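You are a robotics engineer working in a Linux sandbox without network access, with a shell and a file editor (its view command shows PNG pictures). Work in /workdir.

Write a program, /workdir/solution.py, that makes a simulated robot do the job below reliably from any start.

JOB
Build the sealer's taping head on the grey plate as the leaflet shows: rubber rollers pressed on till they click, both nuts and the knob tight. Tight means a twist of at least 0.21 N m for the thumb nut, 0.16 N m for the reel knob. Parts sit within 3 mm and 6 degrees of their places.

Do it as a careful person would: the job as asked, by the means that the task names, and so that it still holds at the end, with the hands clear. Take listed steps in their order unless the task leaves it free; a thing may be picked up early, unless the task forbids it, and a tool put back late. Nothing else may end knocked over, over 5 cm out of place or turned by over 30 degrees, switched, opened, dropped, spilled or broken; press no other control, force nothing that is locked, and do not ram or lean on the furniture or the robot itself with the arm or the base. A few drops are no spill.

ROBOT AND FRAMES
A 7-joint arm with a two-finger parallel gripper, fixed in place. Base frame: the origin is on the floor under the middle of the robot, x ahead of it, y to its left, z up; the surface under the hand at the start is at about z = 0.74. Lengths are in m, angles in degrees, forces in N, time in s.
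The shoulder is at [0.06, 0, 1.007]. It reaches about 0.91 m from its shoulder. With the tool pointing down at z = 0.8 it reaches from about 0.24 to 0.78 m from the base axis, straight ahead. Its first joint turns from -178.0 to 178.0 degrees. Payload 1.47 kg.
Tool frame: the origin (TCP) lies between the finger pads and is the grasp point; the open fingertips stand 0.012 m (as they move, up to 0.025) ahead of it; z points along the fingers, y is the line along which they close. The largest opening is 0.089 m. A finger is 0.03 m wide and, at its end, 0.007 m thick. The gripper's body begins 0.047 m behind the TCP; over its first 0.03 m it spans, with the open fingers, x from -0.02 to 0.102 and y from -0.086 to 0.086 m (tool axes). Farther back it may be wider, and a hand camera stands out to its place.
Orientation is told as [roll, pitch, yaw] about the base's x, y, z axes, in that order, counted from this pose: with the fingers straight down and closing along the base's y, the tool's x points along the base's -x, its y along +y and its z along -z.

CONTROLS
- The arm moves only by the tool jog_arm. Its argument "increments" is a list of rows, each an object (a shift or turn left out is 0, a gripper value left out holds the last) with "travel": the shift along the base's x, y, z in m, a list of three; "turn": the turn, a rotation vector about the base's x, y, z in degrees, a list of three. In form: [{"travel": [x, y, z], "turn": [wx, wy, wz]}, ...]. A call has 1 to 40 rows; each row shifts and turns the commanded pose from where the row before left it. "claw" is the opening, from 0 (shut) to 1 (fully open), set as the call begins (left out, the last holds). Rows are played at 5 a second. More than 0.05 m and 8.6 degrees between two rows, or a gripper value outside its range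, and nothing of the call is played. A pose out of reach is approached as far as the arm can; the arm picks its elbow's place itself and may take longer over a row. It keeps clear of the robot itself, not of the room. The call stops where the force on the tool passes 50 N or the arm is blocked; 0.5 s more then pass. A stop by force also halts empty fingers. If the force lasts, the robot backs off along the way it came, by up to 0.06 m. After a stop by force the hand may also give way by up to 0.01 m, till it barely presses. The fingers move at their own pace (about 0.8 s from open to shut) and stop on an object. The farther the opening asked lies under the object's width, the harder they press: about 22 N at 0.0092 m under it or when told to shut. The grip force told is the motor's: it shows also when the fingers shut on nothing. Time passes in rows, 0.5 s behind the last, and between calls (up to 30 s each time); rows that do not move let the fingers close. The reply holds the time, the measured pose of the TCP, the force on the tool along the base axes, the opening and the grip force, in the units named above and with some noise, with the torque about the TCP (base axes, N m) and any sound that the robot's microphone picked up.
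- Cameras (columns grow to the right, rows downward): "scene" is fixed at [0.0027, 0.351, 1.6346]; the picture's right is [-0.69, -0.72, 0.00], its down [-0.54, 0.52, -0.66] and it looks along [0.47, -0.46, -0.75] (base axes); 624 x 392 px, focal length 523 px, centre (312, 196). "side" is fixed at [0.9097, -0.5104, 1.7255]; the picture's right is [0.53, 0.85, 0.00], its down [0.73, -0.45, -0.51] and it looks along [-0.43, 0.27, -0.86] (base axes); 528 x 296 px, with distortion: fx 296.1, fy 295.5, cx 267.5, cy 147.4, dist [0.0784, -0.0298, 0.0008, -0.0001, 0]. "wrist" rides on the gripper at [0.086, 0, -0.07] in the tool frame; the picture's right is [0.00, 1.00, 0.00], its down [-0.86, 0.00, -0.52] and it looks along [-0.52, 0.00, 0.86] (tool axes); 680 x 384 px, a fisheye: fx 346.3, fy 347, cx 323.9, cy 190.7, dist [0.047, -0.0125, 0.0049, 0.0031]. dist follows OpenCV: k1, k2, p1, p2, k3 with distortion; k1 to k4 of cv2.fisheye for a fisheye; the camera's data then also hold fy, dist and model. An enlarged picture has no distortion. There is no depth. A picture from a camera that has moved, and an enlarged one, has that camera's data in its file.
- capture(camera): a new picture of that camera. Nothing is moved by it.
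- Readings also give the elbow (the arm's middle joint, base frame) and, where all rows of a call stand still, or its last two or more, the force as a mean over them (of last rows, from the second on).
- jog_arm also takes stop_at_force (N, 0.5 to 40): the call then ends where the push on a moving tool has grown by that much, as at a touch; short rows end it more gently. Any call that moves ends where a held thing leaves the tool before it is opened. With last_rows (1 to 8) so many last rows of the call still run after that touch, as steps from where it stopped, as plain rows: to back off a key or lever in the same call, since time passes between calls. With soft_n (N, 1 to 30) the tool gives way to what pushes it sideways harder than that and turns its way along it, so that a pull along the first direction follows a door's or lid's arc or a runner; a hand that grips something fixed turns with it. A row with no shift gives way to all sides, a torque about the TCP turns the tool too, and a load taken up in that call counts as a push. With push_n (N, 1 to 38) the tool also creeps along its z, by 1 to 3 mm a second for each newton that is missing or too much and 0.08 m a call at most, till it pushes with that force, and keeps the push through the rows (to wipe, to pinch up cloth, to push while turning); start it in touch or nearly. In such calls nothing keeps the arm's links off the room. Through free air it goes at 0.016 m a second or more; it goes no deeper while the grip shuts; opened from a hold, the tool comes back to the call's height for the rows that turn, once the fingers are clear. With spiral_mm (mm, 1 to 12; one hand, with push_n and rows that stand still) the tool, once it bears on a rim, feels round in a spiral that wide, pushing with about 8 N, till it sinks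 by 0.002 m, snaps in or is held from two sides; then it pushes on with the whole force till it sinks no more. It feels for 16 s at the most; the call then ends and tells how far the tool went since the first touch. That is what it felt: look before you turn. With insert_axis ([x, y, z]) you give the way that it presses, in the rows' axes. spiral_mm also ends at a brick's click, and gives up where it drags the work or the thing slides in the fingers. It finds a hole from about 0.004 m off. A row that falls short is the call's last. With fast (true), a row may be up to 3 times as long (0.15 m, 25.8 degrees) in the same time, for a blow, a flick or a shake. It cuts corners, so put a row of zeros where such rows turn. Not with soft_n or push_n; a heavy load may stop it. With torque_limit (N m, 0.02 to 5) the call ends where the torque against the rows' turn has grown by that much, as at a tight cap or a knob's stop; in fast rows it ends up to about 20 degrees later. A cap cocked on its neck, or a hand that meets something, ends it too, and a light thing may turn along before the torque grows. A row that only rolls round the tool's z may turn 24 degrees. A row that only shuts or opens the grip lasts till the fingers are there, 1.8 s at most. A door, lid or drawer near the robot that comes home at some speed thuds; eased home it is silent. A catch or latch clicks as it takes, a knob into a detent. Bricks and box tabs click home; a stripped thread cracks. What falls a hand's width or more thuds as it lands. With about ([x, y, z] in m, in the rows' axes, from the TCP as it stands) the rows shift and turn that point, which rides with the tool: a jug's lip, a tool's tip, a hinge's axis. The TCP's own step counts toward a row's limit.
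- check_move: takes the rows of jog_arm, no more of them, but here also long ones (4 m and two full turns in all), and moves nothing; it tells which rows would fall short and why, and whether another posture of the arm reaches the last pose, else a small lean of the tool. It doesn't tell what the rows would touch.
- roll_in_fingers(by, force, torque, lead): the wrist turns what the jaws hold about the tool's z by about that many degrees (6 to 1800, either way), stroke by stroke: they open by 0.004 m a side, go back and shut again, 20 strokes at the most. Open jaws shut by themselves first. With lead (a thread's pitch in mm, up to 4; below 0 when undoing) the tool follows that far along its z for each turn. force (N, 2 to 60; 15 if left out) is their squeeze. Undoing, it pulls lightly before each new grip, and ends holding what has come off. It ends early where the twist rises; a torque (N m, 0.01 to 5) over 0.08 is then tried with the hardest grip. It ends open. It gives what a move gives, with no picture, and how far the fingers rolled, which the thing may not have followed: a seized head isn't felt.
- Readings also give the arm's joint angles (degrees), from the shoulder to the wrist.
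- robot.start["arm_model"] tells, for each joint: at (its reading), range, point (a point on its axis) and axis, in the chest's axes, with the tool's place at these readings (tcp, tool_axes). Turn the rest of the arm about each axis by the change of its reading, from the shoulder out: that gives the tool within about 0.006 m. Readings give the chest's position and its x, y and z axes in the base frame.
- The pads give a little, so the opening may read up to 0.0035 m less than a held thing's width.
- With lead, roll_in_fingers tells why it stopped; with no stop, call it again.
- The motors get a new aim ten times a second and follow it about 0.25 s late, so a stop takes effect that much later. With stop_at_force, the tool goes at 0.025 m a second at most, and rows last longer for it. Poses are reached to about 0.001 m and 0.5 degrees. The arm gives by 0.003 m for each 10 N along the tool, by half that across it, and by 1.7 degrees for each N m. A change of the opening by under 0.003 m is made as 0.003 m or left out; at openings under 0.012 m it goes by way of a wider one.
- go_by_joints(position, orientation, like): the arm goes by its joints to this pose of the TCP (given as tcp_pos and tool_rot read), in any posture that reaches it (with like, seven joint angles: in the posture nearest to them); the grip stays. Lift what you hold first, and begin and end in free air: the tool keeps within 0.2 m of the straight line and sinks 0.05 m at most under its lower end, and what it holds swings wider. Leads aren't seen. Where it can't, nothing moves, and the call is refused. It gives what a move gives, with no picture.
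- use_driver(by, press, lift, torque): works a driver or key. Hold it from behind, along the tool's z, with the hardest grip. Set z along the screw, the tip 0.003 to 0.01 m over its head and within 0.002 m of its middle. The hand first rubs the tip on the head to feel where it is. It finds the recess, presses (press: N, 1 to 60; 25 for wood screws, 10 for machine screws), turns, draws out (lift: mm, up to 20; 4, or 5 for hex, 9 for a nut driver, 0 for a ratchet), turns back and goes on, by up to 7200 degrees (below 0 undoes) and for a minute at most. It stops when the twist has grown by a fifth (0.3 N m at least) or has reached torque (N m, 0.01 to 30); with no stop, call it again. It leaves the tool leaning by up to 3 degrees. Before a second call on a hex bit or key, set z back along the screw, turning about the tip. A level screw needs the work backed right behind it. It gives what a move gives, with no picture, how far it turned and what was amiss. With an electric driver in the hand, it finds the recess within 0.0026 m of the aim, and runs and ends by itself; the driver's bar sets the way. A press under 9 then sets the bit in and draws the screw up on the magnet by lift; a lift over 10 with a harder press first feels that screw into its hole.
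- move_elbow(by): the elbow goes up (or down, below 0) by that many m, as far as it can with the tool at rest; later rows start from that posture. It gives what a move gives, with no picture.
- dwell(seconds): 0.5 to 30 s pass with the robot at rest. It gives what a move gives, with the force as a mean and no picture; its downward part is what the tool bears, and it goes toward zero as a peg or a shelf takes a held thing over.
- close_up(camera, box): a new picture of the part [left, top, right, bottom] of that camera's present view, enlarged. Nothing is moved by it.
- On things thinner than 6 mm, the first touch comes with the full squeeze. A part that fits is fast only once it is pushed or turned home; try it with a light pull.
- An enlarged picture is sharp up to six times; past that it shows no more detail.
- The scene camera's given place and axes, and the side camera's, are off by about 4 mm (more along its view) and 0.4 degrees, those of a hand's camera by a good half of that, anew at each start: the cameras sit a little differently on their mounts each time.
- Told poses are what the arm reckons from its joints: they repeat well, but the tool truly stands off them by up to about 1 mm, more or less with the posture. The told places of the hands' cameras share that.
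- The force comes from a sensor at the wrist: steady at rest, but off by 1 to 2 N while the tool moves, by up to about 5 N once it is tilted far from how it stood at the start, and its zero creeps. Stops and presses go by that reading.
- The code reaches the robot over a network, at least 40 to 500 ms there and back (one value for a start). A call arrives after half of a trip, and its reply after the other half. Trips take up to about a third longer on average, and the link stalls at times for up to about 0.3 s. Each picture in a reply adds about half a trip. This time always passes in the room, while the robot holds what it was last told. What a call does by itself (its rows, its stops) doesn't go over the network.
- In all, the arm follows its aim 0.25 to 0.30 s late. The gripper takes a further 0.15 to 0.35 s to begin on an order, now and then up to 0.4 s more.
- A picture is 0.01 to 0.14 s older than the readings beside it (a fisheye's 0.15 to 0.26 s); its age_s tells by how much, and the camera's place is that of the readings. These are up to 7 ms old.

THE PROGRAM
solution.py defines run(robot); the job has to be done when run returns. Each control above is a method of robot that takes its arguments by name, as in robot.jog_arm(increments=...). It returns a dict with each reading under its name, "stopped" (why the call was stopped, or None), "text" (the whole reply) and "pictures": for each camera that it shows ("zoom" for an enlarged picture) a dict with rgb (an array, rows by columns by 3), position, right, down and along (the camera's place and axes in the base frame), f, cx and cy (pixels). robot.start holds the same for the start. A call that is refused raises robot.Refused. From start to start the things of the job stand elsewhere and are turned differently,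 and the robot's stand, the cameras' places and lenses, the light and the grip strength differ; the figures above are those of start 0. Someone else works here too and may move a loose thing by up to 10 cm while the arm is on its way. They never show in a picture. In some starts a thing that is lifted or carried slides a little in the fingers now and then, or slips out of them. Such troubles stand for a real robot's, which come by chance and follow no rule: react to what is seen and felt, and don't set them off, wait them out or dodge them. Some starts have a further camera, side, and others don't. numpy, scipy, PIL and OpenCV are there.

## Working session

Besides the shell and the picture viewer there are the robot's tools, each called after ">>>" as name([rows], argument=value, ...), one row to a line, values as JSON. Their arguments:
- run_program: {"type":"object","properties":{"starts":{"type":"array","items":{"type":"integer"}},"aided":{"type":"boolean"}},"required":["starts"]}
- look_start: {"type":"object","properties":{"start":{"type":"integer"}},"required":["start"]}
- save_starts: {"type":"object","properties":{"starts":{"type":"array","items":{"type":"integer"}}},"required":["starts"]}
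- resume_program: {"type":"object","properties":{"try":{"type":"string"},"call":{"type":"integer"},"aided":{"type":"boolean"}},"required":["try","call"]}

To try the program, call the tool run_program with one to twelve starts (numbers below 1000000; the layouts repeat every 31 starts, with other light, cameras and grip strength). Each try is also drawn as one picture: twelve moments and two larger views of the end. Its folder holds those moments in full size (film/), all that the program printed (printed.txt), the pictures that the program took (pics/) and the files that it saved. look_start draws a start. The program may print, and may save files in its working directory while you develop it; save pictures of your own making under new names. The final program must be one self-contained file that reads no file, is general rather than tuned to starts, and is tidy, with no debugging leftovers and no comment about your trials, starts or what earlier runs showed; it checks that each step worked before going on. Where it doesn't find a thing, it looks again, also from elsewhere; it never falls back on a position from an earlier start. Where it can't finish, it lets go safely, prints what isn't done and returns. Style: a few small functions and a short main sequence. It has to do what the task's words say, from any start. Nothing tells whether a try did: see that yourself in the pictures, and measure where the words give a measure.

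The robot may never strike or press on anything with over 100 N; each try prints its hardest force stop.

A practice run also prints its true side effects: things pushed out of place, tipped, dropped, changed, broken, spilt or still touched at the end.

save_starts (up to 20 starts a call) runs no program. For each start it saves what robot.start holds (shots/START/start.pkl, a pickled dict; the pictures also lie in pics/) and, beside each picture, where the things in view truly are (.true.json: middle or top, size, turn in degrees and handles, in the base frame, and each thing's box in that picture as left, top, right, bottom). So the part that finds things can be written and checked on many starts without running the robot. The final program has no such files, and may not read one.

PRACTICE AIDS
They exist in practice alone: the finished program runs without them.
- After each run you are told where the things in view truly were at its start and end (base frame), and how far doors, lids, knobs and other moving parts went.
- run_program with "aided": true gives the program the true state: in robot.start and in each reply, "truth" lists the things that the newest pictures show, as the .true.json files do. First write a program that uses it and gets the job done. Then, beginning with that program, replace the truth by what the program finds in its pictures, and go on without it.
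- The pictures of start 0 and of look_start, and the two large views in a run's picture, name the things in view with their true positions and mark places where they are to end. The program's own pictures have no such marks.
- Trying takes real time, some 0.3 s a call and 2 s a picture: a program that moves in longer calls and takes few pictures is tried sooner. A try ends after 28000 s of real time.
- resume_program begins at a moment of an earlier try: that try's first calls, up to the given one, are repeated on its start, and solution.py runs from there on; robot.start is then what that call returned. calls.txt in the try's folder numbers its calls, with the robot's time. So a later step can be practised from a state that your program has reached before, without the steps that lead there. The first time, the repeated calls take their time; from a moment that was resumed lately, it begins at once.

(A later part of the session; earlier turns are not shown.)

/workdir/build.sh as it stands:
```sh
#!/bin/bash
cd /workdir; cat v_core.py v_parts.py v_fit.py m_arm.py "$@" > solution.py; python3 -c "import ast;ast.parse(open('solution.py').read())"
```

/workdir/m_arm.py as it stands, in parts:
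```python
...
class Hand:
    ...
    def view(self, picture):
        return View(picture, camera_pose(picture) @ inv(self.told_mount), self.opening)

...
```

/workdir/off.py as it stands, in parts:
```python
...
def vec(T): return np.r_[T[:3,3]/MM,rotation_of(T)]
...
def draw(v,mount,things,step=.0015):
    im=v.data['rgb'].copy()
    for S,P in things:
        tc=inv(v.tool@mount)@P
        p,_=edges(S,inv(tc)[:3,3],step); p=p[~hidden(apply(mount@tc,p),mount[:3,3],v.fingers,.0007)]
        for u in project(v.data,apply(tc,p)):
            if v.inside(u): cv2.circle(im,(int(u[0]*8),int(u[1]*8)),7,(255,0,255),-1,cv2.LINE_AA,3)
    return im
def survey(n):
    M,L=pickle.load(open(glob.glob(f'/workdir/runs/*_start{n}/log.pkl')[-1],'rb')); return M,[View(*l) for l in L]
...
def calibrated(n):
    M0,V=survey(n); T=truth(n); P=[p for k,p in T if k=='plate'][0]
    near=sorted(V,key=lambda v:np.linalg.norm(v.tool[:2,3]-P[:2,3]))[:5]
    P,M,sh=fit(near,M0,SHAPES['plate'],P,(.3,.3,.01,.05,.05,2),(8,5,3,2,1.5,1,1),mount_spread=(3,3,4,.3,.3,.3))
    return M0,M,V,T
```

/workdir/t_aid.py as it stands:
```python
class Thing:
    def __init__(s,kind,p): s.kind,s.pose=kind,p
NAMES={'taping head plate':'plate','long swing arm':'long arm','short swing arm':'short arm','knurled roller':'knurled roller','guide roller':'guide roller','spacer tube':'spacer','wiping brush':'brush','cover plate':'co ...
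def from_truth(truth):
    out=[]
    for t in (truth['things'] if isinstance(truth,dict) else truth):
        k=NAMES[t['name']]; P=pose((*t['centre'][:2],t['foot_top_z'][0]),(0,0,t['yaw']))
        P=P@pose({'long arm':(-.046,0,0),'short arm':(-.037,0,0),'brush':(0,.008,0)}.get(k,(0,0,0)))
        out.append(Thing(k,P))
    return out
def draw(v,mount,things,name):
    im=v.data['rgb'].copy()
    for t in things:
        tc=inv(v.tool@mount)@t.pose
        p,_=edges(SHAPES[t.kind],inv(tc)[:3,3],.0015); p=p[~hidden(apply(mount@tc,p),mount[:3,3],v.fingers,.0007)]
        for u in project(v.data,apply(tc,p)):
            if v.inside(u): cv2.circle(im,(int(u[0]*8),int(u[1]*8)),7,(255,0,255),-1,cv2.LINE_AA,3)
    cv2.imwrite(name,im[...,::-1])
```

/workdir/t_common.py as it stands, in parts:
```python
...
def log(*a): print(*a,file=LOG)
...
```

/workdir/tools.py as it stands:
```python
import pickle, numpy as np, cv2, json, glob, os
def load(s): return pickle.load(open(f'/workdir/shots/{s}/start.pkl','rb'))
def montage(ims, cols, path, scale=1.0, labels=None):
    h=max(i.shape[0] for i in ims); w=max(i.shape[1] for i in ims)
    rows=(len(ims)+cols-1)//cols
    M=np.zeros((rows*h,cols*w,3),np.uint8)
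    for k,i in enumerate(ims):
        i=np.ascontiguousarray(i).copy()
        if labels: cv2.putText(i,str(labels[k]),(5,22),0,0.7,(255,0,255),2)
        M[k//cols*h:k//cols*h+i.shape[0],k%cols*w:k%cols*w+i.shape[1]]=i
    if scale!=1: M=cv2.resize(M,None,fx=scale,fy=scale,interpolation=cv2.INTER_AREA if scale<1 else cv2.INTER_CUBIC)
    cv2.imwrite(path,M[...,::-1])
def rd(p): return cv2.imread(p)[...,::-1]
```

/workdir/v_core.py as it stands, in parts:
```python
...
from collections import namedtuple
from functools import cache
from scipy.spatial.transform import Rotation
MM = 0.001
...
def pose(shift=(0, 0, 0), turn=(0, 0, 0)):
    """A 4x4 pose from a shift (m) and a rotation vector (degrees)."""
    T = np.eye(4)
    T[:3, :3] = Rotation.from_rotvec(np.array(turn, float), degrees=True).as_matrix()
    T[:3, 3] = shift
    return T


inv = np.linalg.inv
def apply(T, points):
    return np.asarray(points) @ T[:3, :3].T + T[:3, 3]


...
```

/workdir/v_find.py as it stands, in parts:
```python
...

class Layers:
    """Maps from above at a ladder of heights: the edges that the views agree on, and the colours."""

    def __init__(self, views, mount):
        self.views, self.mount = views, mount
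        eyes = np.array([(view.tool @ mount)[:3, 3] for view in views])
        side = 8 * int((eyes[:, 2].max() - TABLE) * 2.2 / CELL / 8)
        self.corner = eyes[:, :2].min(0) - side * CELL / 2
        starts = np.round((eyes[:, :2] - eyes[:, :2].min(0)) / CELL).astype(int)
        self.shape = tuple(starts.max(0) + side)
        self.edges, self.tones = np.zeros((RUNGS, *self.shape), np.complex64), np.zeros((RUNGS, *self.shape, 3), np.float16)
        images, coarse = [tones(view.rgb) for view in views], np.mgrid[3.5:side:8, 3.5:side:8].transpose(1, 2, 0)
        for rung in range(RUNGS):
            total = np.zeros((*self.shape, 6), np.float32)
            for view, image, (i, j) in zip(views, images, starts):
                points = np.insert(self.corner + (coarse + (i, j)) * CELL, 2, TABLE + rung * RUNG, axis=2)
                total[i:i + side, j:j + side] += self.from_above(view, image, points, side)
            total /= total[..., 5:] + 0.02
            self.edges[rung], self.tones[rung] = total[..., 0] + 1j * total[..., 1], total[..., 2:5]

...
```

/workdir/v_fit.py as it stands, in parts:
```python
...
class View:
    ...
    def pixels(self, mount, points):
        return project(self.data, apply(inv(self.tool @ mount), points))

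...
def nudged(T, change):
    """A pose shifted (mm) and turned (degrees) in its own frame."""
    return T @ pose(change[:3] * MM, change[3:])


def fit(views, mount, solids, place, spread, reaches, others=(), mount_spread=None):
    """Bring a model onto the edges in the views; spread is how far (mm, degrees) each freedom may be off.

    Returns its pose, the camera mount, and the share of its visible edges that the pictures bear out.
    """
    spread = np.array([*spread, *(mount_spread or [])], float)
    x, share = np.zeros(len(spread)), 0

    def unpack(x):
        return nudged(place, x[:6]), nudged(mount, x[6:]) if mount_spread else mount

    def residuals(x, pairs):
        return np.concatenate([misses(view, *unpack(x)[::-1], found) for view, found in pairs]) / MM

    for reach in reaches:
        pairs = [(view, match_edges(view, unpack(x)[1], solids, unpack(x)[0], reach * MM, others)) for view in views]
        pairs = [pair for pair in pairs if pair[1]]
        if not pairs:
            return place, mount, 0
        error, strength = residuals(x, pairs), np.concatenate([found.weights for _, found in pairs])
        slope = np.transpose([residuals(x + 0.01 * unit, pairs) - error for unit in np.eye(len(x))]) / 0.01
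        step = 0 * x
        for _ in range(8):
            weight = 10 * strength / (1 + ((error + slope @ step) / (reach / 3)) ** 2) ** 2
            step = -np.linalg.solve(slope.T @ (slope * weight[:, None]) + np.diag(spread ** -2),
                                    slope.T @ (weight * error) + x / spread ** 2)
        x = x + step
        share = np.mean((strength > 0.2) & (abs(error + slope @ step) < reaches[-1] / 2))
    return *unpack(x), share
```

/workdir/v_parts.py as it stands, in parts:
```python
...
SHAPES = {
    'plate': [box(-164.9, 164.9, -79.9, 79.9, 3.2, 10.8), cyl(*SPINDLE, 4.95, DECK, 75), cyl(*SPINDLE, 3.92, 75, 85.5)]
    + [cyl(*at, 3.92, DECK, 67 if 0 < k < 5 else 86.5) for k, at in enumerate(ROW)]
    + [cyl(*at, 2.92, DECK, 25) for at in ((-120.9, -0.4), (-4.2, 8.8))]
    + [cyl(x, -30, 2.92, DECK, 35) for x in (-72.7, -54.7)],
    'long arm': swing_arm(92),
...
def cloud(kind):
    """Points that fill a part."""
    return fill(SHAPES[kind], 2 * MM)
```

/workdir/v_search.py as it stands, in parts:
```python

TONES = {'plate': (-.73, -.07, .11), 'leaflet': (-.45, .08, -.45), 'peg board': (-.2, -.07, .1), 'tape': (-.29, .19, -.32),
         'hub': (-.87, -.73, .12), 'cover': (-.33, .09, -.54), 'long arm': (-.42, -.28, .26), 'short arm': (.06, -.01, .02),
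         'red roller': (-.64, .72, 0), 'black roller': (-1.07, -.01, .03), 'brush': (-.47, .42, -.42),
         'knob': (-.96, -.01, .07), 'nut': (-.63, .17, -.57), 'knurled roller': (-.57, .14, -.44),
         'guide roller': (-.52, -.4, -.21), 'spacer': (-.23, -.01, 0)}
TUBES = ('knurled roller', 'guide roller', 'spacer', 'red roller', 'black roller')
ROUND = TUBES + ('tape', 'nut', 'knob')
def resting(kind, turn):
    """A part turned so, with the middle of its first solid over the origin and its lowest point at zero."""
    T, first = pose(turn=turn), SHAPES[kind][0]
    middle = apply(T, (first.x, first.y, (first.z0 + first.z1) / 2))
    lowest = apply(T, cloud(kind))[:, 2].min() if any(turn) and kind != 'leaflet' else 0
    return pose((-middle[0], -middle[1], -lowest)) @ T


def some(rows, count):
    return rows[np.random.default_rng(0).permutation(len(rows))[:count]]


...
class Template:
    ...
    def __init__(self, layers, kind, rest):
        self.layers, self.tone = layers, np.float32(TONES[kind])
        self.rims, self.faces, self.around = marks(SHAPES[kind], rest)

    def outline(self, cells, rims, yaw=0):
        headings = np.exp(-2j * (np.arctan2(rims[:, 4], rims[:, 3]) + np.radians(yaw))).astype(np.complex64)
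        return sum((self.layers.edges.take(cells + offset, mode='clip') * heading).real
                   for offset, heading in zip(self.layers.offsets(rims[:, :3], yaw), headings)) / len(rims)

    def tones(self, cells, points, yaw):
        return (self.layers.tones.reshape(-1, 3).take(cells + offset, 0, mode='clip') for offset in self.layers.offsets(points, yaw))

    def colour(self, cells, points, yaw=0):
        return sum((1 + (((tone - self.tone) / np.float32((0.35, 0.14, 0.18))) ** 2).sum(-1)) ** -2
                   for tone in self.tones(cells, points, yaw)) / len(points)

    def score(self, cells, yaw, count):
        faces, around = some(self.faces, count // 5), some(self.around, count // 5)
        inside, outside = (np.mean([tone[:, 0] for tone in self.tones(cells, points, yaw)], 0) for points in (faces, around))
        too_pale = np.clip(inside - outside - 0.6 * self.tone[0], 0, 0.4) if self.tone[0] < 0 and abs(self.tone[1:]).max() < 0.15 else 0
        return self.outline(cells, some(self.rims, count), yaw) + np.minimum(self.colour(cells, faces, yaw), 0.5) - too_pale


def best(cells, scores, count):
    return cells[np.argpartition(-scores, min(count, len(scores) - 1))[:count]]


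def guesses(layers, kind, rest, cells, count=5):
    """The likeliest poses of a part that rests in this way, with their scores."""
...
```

```bash
cd /workdir && python3 - <<'E'
s=open('v_search.py').read()
s=s.replace("""        self.layers, self.tone = layers, np.float32(TONES[kind])
""","""        self.layers, self.tone = layers, np.float32(TONES[kind])
        self.grey = abs(self.tone[1:]).max() < 0.15
        self.leeway = np.float32((0.35 if self.grey else 0.8, 0.14, 0.18))
""")
s=s.replace("np.float32((0.35, 0.14, 0.18))","self.leeway").replace("if self.tone[0] < 0 and abs(self.tone[1:]).max() < 0.15 else 0","if self.grey and self.tone[0] < 0 else 0")
s=s.replace("""TONES = {'plate': (-.73, -.07, .11), 'leaflet': (-.45, .08, -.45), 'peg board': (-.2, -.07, .1), 'tape': (-.29, .19, -.32),
         'hub': (-.87, -.73, .12), 'cover': (-.33, .09, -.54), 'long arm'""","""TONES = {'plate': (-.73, -.07, .11), 'cover': (-.33, .09, -.54), 'leaflet': (-.55, .1, -.54), 'peg board': (-.2, -.07, .1),
         'tape': (-.29, .19, -.32), 'hub': (-.87, -.73, .12), 'long arm'""")
s+='''

class Thing:
    def __init__(self, kind, place):
        self.kind, self.pose, self.fitted = kind, place, False

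    @property
    def points(self):
        return apply(self.pose, cloud(self.kind))

    @property
    def middle(self):
        return apply(self.pose, cloud(self.kind).mean(0))


def settle(thing, views, mount, others, reaches, leeway=4):
    """Fit a resting thing to the views; returns the share of its edges that they bear out."""
    loose = 1 if abs(thing.pose[2, 2]) < 0.99 else 0.03
    spread = (leeway, leeway, 3 * loose, 4 * loose, 4 * loose, leeway)
    thing.pose, _, share = fit(views, mount, thing, spread, reaches, others, pose(thing.middle))
    return share


def free_cells(layers, known):
    """The cells where a part may rest: on the table, or on or against something flat."""
    ground = np.zeros(layers.shape, np.uint8)
    for thing in known:
        points = thing.points - [*layers.corner, TABLE]
        i, j, rung = np.round(points / [CELL, CELL, RUNG]).astype(int).T
        inside = (i >= 0) & (j >= 0) & (i < ground.shape[0]) & (j < ground.shape[1])
        np.maximum.at(ground, (i[inside], j[inside]), np.clip(rung[inside], 0, 2 if thing.kind == 'peg board' else 9))
    ground = cv2.dilate(ground, None, iterations=2)
    free = np.flatnonzero((ground < 4) & layers.tones[0].any(-1))
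    nearby = cv2.dilate(ground * (ground < 4), None, iterations=8)
    return np.unique([free + ground.size * level.take(free).astype(int) for level in (ground, nearby)])


def locate(layers, kind, known):
    """The part of this kind that the layers show apart from the known things, or None."""
    turns = [(60, 0, 0)] if kind == 'leaflet' else [(0, 0, 0), (0, 90, 0)] if kind in TUBES else [(0, 0, 0)]
    cells, found = free_cells(layers, known), []
    for turn in turns:
        for score, place in guesses(layers, kind, resting(kind, turn), cells):
            thing = Thing(kind, place)
            views = sorted(layers.views, key=lambda view: np.linalg.norm((view.tool @ layers.mount)[:3, 3] - thing.middle))[:3]
            found.append((score + 1.5 * settle(thing, views, layers.mount, known, (4, 3, 2, 1.5)), thing))
    found.sort(key=lambda pair: -pair[0])
    locate.last = found
    return found[0][1] if found and found[0][0] > 1.2 else None
'''
open('v_search.py','w').write(s)
s=open('v_fit.py').read()
s=s.replace("def fit(views, mount, solids, place, spread, reaches, others=(), mount_spread=None):","def fit(views, mount, thing, spread, reaches, others=(), pivot=None, mount_spread=None):")
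s=s.replace("""    x, share = np.zeros(len(spread)), 0
""","""    x, share, solids, place = np.zeros(len(spread)), 0, SHAPES[thing.kind], thing.pose
    pivot = place if pivot is None else pivot
""")
s=s.replace("return nudged(place, x[:6]), nudged","return nudged(pivot, x[:6]) @ inv(pivot) @ place, nudged")
open('v_fit.py','w').write(s)
s=open('off.py').read()
s=s.replace("fit(near,M0,SHAPES['plate'],P,","fit(near,M0,Thing('plate',P),")
open('off.py','w').write(s)
E
cat > tmp/s1.py <<'E'
import sys; sys.path.insert(0,'/workdir')
from off import *
import time
R={}
for n in map(int,sys.argv[1:]):
    M0,M,V,T=calibrated(n); L=Layers(V,M); known=[]; t0=time.time()
    for kind in [k for k in TONES for _ in range(1+(k in('nut','spacer')))]:
        t=locate(L,kind,known); s=''
        tr=[p for k,p in T if k==kind or (k=='roller' and kind in('red roller','black roller'))]
        for q,c in locate.last[:2]:
            d=min([np.linalg.norm(c.middle-Thing(kind,p).middle) for p in tr]+[9])/MM
            s+=f' {q*100:.0f}'+(f'[{d:.0f}]' if d<8 else '')
        R.setdefault(kind,[]).append(s)
        if t: known.append(t)
    print(n,time.time()-t0); pickle.dump([(t.kind,t.pose) for t in known],open(f'tmp/known{n}.pkl','wb'))
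for k in R: print(k,' |'.join(R[k]))
E
python3 tmp/s1.py 63 65 68 70 > tmp/o1 & python3 tmp/s1.py 71 73 77 81 > tmp/o2; wait; cat tmp/o1 tmp/o2
```

```text
63 35.74061393737793
65 35.129849910736084
68 35.360785722732544
70 35.779807806015015
plate  188[1] 132 | 214[0] 147 | 225[1] 150 | 222[2] 142
cover  198[3] 168 | 187[2] 161 | 219[2] 184 | 206[2] 168
leaflet  238 153 | 254 190 | 244 176 | 263 194
peg board  174 136 | 160 116 | 171 125 | 176 129
tape  269[2] 103 | 246[2] 113 | 260[1] 127 | 254[2] 124
hub  189[2] 77 | 197[1] 74 | 233[1] 72 | 222[2] 71
long arm  177[3] 162 | 201[2] 150 | 215[1] 97 | 189[4] 112
short arm  200[2] 159 | 162[1] 110 | 202[0] 126 | 202[3] 161
red roller  184[4] 94 | 189[2] 101 | 181[1] 86 | 205[2] 98
black roller  253[4] 151 | 218[1] 127 | 235[1] 124 | 224[3] 121
brush  154[2] 63[2] | 148[1] 82 | 191[2] 80 | 176[2] 80
knob  216[2] 87 | 212[1] 50 | 233[1] 57 | 236[1] 47
nut  189[2] 178[2] | 178[2] 119 | 222[1] 202[2] | 202[2] 102 | 230[2] 230[2] | 230[2] 108 | 216[1] 207[2] | 207[2] 87
knurled roller  200[2] 98 | 213[1] 110 | 206[1] 124 | 225[2] 130
guide roller  216[2] 66 | 194[1] 85 | 214[1] 79 | 206[2] 82
spacer  184[2] 166[3] | 166[3] 130 | 181[2] 153[1] | 153[1] 141 | 190[1] 168[1] | 168[1] 140 | 183[2] 168 | 168 150[2]
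71 36.17612886428833
73 34.58365535736084
77 34.01253151893616
81 35.31584715843201
plate  220[1] 148 | 214[0] 143 | 224[1] 147 | 224[1] 147
cover  205[1] 168 | 210[1] 177 | 219[1] 179 | 208[1] 184
leaflet  257 188 | 258 172 | 252 183 | 265 177
peg board  188 136 | 175 122 | 186 131 | 165 118
tape  272[2] 117 | 249[1] 122 | 269[2] 116 | 267[1] 119
hub  197[2] 75 | 212[1] 75 | 211[2] 77 | 218[2] 78
long arm  209[1] 148 | 207[2] 163 | 187[2] 118 | 214[1] 175
short arm  201[1] 175 | 191[2] 133 | 195[1] 104 | 194[0] 130
red roller  176[1] 101 | 192[2] 95 | 216[2] 97 | 180[1] 95
black roller  194[1] 153 | 211[2] 125 | 220[1] 136 | 204[1] 134
brush  208[1] 85 | 212[2] 105 | 221[2] 98 | 178[1] 67
knob  242[2] 75 | 216[1] 52 | 226[2] 70 | 216[2] 53
nut  208[2] 196[2] | 196[2] 81 | 221[1] 217[0] | 217[0] 94 | 223[1] 203[2] | 203[2] 103 | 237[2] 204[1] | 204[1] 95
knurled roller  156[2] 100 | 204[2] 128 | 231[2] 131 | 211[1] 109
guide roller  223[1] 68 | 195[2] 127 | 228[3] 73 | 190[0] 85
spacer  190[1] 179[1] | 179[1] 148 | 162[1] 157 | 157 148 | 179[1] 173 | 173 149[6] | 178[1] 161[1] | 161[1] 110
```

```bash
cd /workdir && cat > tmp/s5.py <<'E'
import sys; sys.path.insert(0,'/workdir')
from off import *
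ims=[]
for n in (70,73,77,65):
    M0,M,V,T=calibrated(n); K=[Thing(*k) for k in pickle.load(open(f'tmp/known{n}.pkl','rb'))]
    L=Layers(V,M); locate(L,'spacer',K[:-1]); print(n,[vec(p)[:3] for k,p in T if k=='spacer'],[(round(q,2),c.middle/MM) for q,c in locate.last[:3]])
    for q,t in locate.last[:3]:
        v=min(V,key=lambda v:np.linalg.norm((v.tool@M)[:3,3]-t.middle)); u=v.pixels(M,t.middle).astype(int)
        for im in (v.data['rgb'],draw(v,M,[(SHAPES['spacer'],t.pose)],.003)):
            im=cv2.copyMakeBorder(im,50,50,50,50,0); ims.append(cv2.resize(im[u[1]:u[1]+100,u[0]:u[0]+100],None,fx=2,fy=2))
montage(ims,6,'tmp/a.png')
E
python3 tmp/s5.py
```

```text
70 [array([115., 398., 740.]), array([372., 612., 748.])] [(np.float64(1.68), array([198.56, 723.58, 752.17])), (np.float64(1.5), array([114.31, 395.76, 769.02])), (np.float64(1.43), array([658.34,  64.55, 745.68]))]
73 [array([407.,  52., 740.]), array([508.03,  89.84, 754.  ])] [(np.float64(1.57), array([515.06,  65.89, 742.37])), (np.float64(1.48), array([ 309.69, -723.67,  742.45])), (np.float64(1.16), array([490.47,  60.89, 756.43]))]
77 [array([433.14, 501.85, 748.  ]), array([632., 263., 740.])] [(np.float64(1.73), array([450.36, 508.26, 755.35])), (np.float64(1.49), array([454.78, 519.47, 753.67])), (np.float64(1.4), array([437.37, 519.68, 756.14]))]
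65 [array([442.,  32., 740.]), array([536., 236., 740.])] [(np.float64(1.53), array([534.7 , 236.26, 768.94])), (np.float64(1.41), array([212.03, 981.38, 750.99])), (np.float64(1.14), array([953.54, 142.35, 768.94]))]
```

View /workdir/tmp/a.png

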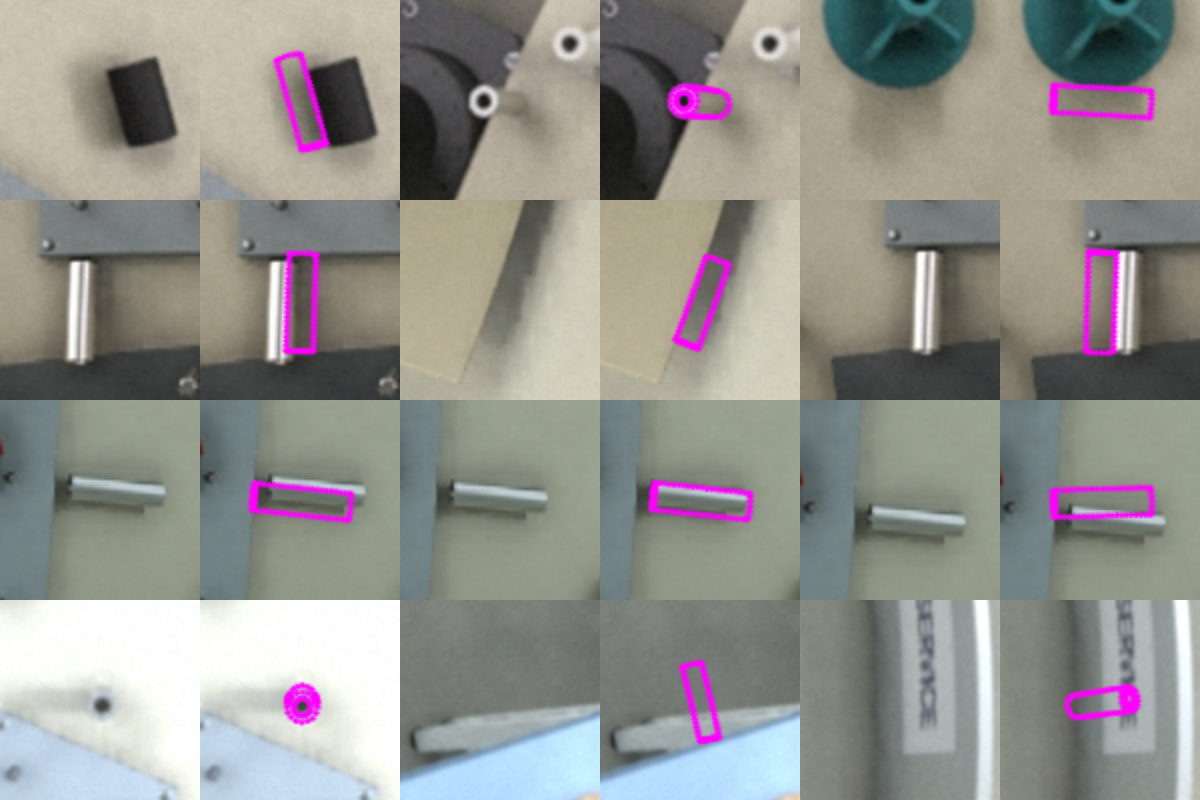

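```bash
cd /workdir && python3 - <<'E'
s=open('v_search.py').read()
s=s.replace("""        self.layers, self.tone = layers, np.float32(TONES[kind])
""","""        self.layers, self.tone = layers, np.float32(POLISHED if kind == 'spacer' and abs(rest[2, 2]) < 0.5 else TONES[kind])
""")
s=s.replace("TUBES = (","POLISHED = (.15, -.01, .03)\nTUBES = (")
a=s.index("        too_pale"); b=s.index("def best(")
s=s[:a]+'''        too_faint = np.clip((0.6 * self.tone[0] - inside + outside) * np.sign(self.tone[0]), 0, 0.4) * self.grey
        return self.outline(cells, some(self.rims, count), yaw) + np.minimum(self.colour(cells, faces, yaw), 0.5) - too_faint


'''+s[b:]
s=s.replace("spread = (leeway, leeway, 3 * loose, 4 * loose, 4 * loose, leeway)","spread = (leeway, leeway, 0.6 * loose, 2 * loose, 2 * loose, leeway)")
open('v_search.py','w').write(s)
E
python3 tmp/s1.py 63 65 68 70 > tmp/o1 & python3 tmp/s1.py 71 73 77 81 > tmp/o2; wait; cat tmp/o1 tmp/o2 | grep -E "spacer|short|roller"; python3 - <<'E'
import sys; sys.path.insert(0,'/workdir')
from off import *
for n in range(20):
    T=[]
    for f in glob.glob(f'/workdir/shots/{n}/pics/*.true.json'):
        for t in json.load(open(f))['things']:
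            if not any(t['name']==u['name'] and t['centre']==u['centre'] for u in T): T.append(t)
    print(n,len(T),[(t['name'][:6],t['tilt'],t['foot_top_z'][0]) for t in T if (t['tilt']>1 and t['name']!='rubber roller') or (t['name']=='rubber roller' and (t['tilt']!=90 or t['foot_top_z'][0]>.741))])
E
```

```text
short arm  198[2] 158 | 161[1] 110 | 201[0] 115 | 203[3] 154
red roller  184[3] 95 | 189[2] 102 | 182[1] 85 | 206[2] 97
black roller  254[4] 151 | 218[1] 125 | 235[1] 124 | 225[3] 125
knurled roller  199[2] 95 | 212[1] 106 | 205[1] 104 | 229[3] 105
guide roller  215[2] 67 | 195[1] 71 | 214[1] 79 | 204[2] 82
spacer  184[2] 166[3] | 166[3] 151 | 181[2] 153[1] | 153[1] 125 | 191[1] 168[1] | 168[1] 135 | 183[2] 181 | 181 159
short arm  200[1] 166 | 190[2] 131 | 194[1] 104 | 194[0] 130
red roller  176[1] 96 | 192[2] 85 | 216[2] 97 | 179[1] 90
black roller  194[1] 154 | 211[2] 121 | 220[1] 128 | 204[1] 130
knurled roller  151[2] 108 | 203[2] 101 | 233[2] 102 | 212[1] 111
guide roller  223[1] 67 | 195[2] 129 | 225[3] 72 | 194[0] 82
spacer  190[1] 179[1] | 179[1] 138 | 163[1] 148[4] | 148[4] 134 | 176[1] 154 | 154 130 | 177[1] 161[1] | 161[1] 125
0 16 []
1 16 []
2 16 []
3 16 []
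4 16 []
5 16 [('rubber', 90, 0.748)]
6 16 [('rubber', 90, 0.748)]
7 16 []
8 16 []
9 16 [('knurle', 90, 0.736)]
10 16 []
11 16 [('guide ', 90, 0.74), ('spacer', 77, 0.737)]
12 16 []
13 16 []
14 16 []
15 16 [('spacer', 90, 0.737), ('rubber', 90, 0.748)]
16 16 [('rubber', 90, 0.748)]
17 16 []
18 16 []
19 16 []
```

```bash
cd /workdir && sed -i 's/for n in (70,73,77,65)/for n in (70,77,63)/' tmp/s5.py && python3 tmp/s5.py
```

```text
70 [array([115., 398., 740.]), array([372., 612., 748.])] [(np.float64(1.81), array([-113.24,  616.92,  747.98])), (np.float64(1.59), array([ 135.92, -724.39,  748.25])), (np.float64(1.5), array([114.27, 395.77, 768.95]))]
77 [array([433.14, 501.85, 748.  ]), array([632., 263., 740.])] [(np.float64(1.54), array([447.7 , 528.  , 749.95])), (np.float64(1.3), array([-43.  , 478.72, 746.94])), (np.float64(1.19), array([  -7.17, -737.45,  747.92]))]
63 [array([577., 391., 740.]), array([191., 421., 740.])] [(np.float64(1.66), array([192.21, 423.83, 768.95])), (np.float64(1.51), array([ 135.7 , -723.93,  748.13])), (np.float64(1.16), array([111.33, 476.27, 756.2 ]))]
```

View /workdir/tmp/a.png

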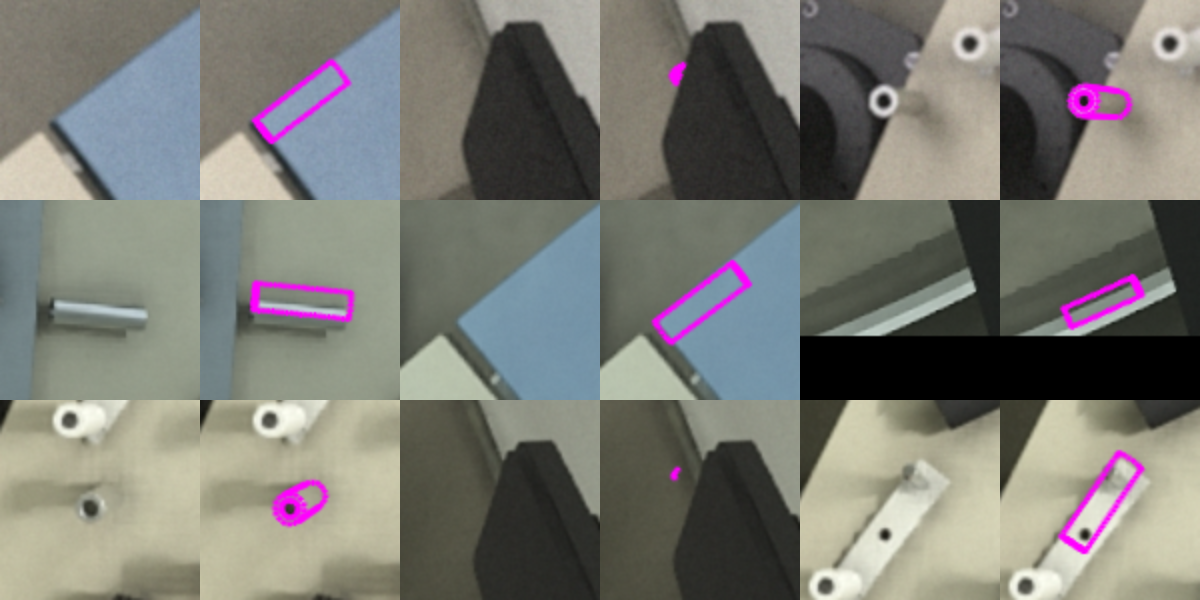

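```bash
cd /workdir && python3 - <<'E'
s=open('v_find.py').read()
a=s.index('def tones(');b=s.index('class Layers')
s=s[:a]+'''def tones(rgb, white=(0, 0)):
    """Brightness and two colour ratios (logarithmic), against the picture's light background."""
    logs = np.log(rgb + 12)
    tone = np.dstack([logs.mean(2), logs[..., 0] - logs[..., 1], logs[..., 2] - logs[..., 1]])
    return tone - np.float32([np.percentile(tone[::6, ::6, 0], 78), *white])


def white_of(views):
    """The colour ratios of the tabletop: the commonest light thing in the views."""
    few = np.vstack([tones(view.rgb[::6, ::6]).reshape(-1, 3) for view in views])
    return np.median(few[abs(few[:, 0]) < 0.15, 1:], axis=0)


'''+s[b:]
s=s.replace("def __init__(self, views, mount):","def __init__(self, views, mount, white):").replace("tones(view.rgb) for view","tones(view.rgb, white) for view")
s+='''
    @cached_property
    def tabletop(self):
        tone = self.tones[0]
        bare = tone.any(-1) & (tone[..., 0] > -0.45) & (abs(tone[..., 1:]).max(-1) < 0.07)
        bare = cv2.erode(bare.astype(np.uint8), None, iterations=4)
        return cv2.erode(cv2.dilate(bare, None, iterations=60), None, iterations=50) > 0
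'''
open('v_find.py','w').write(s)
s=open('v_search.py').read()
s=s.replace("layers.tones[0].any(-1))","layers.tabletop)")
open('v_search.py','w').write(s)
s=open('v_core.py').read()
s=s.replace("import cache","import cache, cached_property")
open('v_core.py','w').write(s)
E
sed -i 's/L=Layers(V,M)/L=Layers(V,M,white_of(V))/' tmp/s1.py tmp/s5.py
cat > tmp/s6.py <<'E'
import sys; sys.path.insert(0,'/workdir')
from off import *
RUNGS=1
import off; off.RUNGS=1
ims=[]
for n in (63,65,68,70,71,73,77,81):
    M,V=survey(n); L=Layers(V,M,white_of(V)); t=L.tones[0].astype(float)
    im=np.clip(np.exp(t[...,:1]+np.dstack([t[...,1],0*t[...,1],t[...,2]]))*170,0,255).astype(np.uint8)
    im[~L.tabletop]//=3
    ims.append(im[::-1,::-1][::2,::2][30:300,30:-30])
montage(ims,3,'tmp/a.png')
E
python3 tmp/s6.py
```

```text
(no output)
```

View /workdir/tmp/a.png

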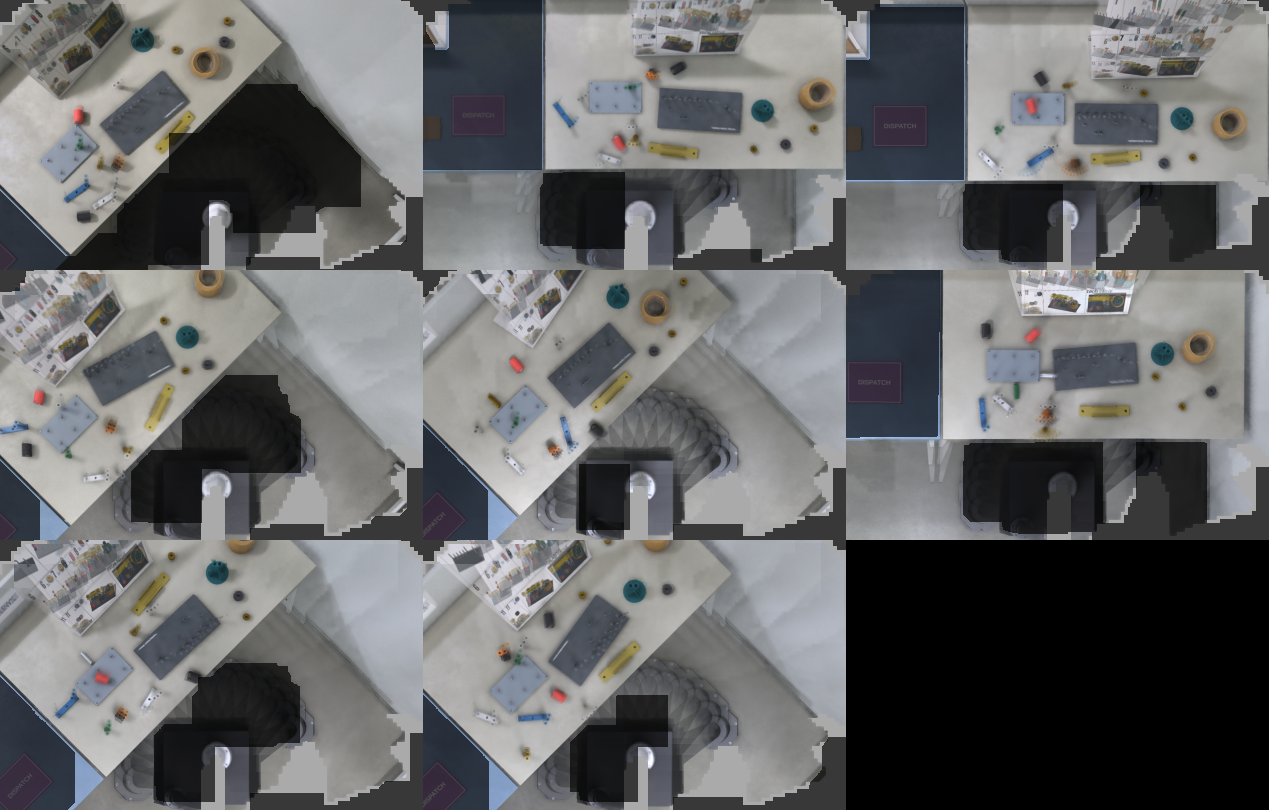

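```bash
cd /workdir && python3 - <<'E'
s=open('v_find.py').read()
s=s[:s.index('\n    @cached_property')]
s=s.replace('''the commonest light thing in the views."""
    few = np.vstack([tones(view.rgb[::6, ::6]).reshape(-1, 3) for view in views])''','''the commonest light thing in the middle of the views."""
    few = np.vstack([np.array_split(tones(view.rgb[::4, ::4]), 3, axis=1)[1].reshape(-1, 3) for view in views])''')
s=s.replace("""            total /= total""","""            if rung == 0:
                self.seen = total[..., 5] > 0.25
            total /= total""")
open('v_find.py','w').write(s)
s=open('v_search.py').read()
s=s.replace("layers.tabletop)","layers.seen)")
open('v_search.py','w').write(s)
s=open('v_core.py').read()
s=s.replace("import cache, cached_property","import cache")
open('v_core.py','w').write(s)
E
python3 tmp/s1.py 63 65 68 70 > tmp/o1 & python3 tmp/s1.py 71 73 77 81 > tmp/o2; wait; cat tmp/o1 tmp/o2 | grep -vE "^(plate|tape|hub|knob|leaflet|cover)"
```

```text
63 32.613120794296265
65 33.13087248802185
68 36.31617188453674
70 33.033382415771484
peg board  174 135 | 156 115 | 171 123 | 174 120
long arm  175[3] 162 | 200[2] 167 | 213[0] 98 | 189[3] 111
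short arm  198[2] 158 | 161[1] 110 | 201[0] 115 | 203[3] 154
red roller  184[3] 95 | 188[2] 102 | 181[1] 85 | 205[2] 96
black roller  254[4] 151 | 217[1] 125 | 235[1] 124 | 225[3] 124
brush  153[2] 64[2] | 148[1] 81 | 191[2] 80 | 178[2] 81
nut  187[2] 177[2] | 177[2] 120 | 222[1] 202[2] | 202[2] 102 | 230[2] 230[2] | 230[2] 108 | 215[1] 206[2] | 206[2] 85
knurled roller  204[2] 94 | 212[1] 103 | 205[1] 104 | 229[3] 104
guide roller  213[2] 65 | 195[1] 70 | 214[1] 80 | 208[2] 86
spacer  184[2] 166[3] | 166[3] 139 | 181[2] 153[1] | 153[1] 133 | 191[1] 168[1] | 168[1] 135 | 183[2] 159 | 159 150[2]
71 32.43667149543762
73 32.909743309020996
77 36.17469573020935
81 33.570897817611694
peg board  187 135 | 175 122 | 186 131 | 162 117
long arm  209[1] 147 | 203[2] 168 | 185[2] 115 | 215[1] 184
short arm  200[1] 166 | 190[2] 131 | 194[1] 125 | 194[0] 130
red roller  176[1] 96 | 187[2] 84 | 216[2] 96 | 179[1] 90
black roller  194[1] 154 | 211[2] 119 | 220[1] 128 | 204[1] 128
brush  208[1] 85 | 210[2] 105 | 222[2] 99 | 178[1] 68
nut  208[1] 198[2] | 198[2] 81 | 221[1] 217[0] | 217[0] 94 | 222[1] 202[2] | 202[2] 102 | 237[2] 203[1] | 203[1] 85
knurled roller  151[2] 136 | 206[2] 101 | 233[2] 102 | 231[1] 110
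guide roller  223[1] 67 | 195[2] 129 | 228[3] 80 | 194[0] 81
spacer  190[1] 179[1] | 179[1] 138 | 163[1] 142[4] | 142[4] 137 | 176[1] 132 | 132 132 | 177[1] 161[1] | 161[1] 140
```

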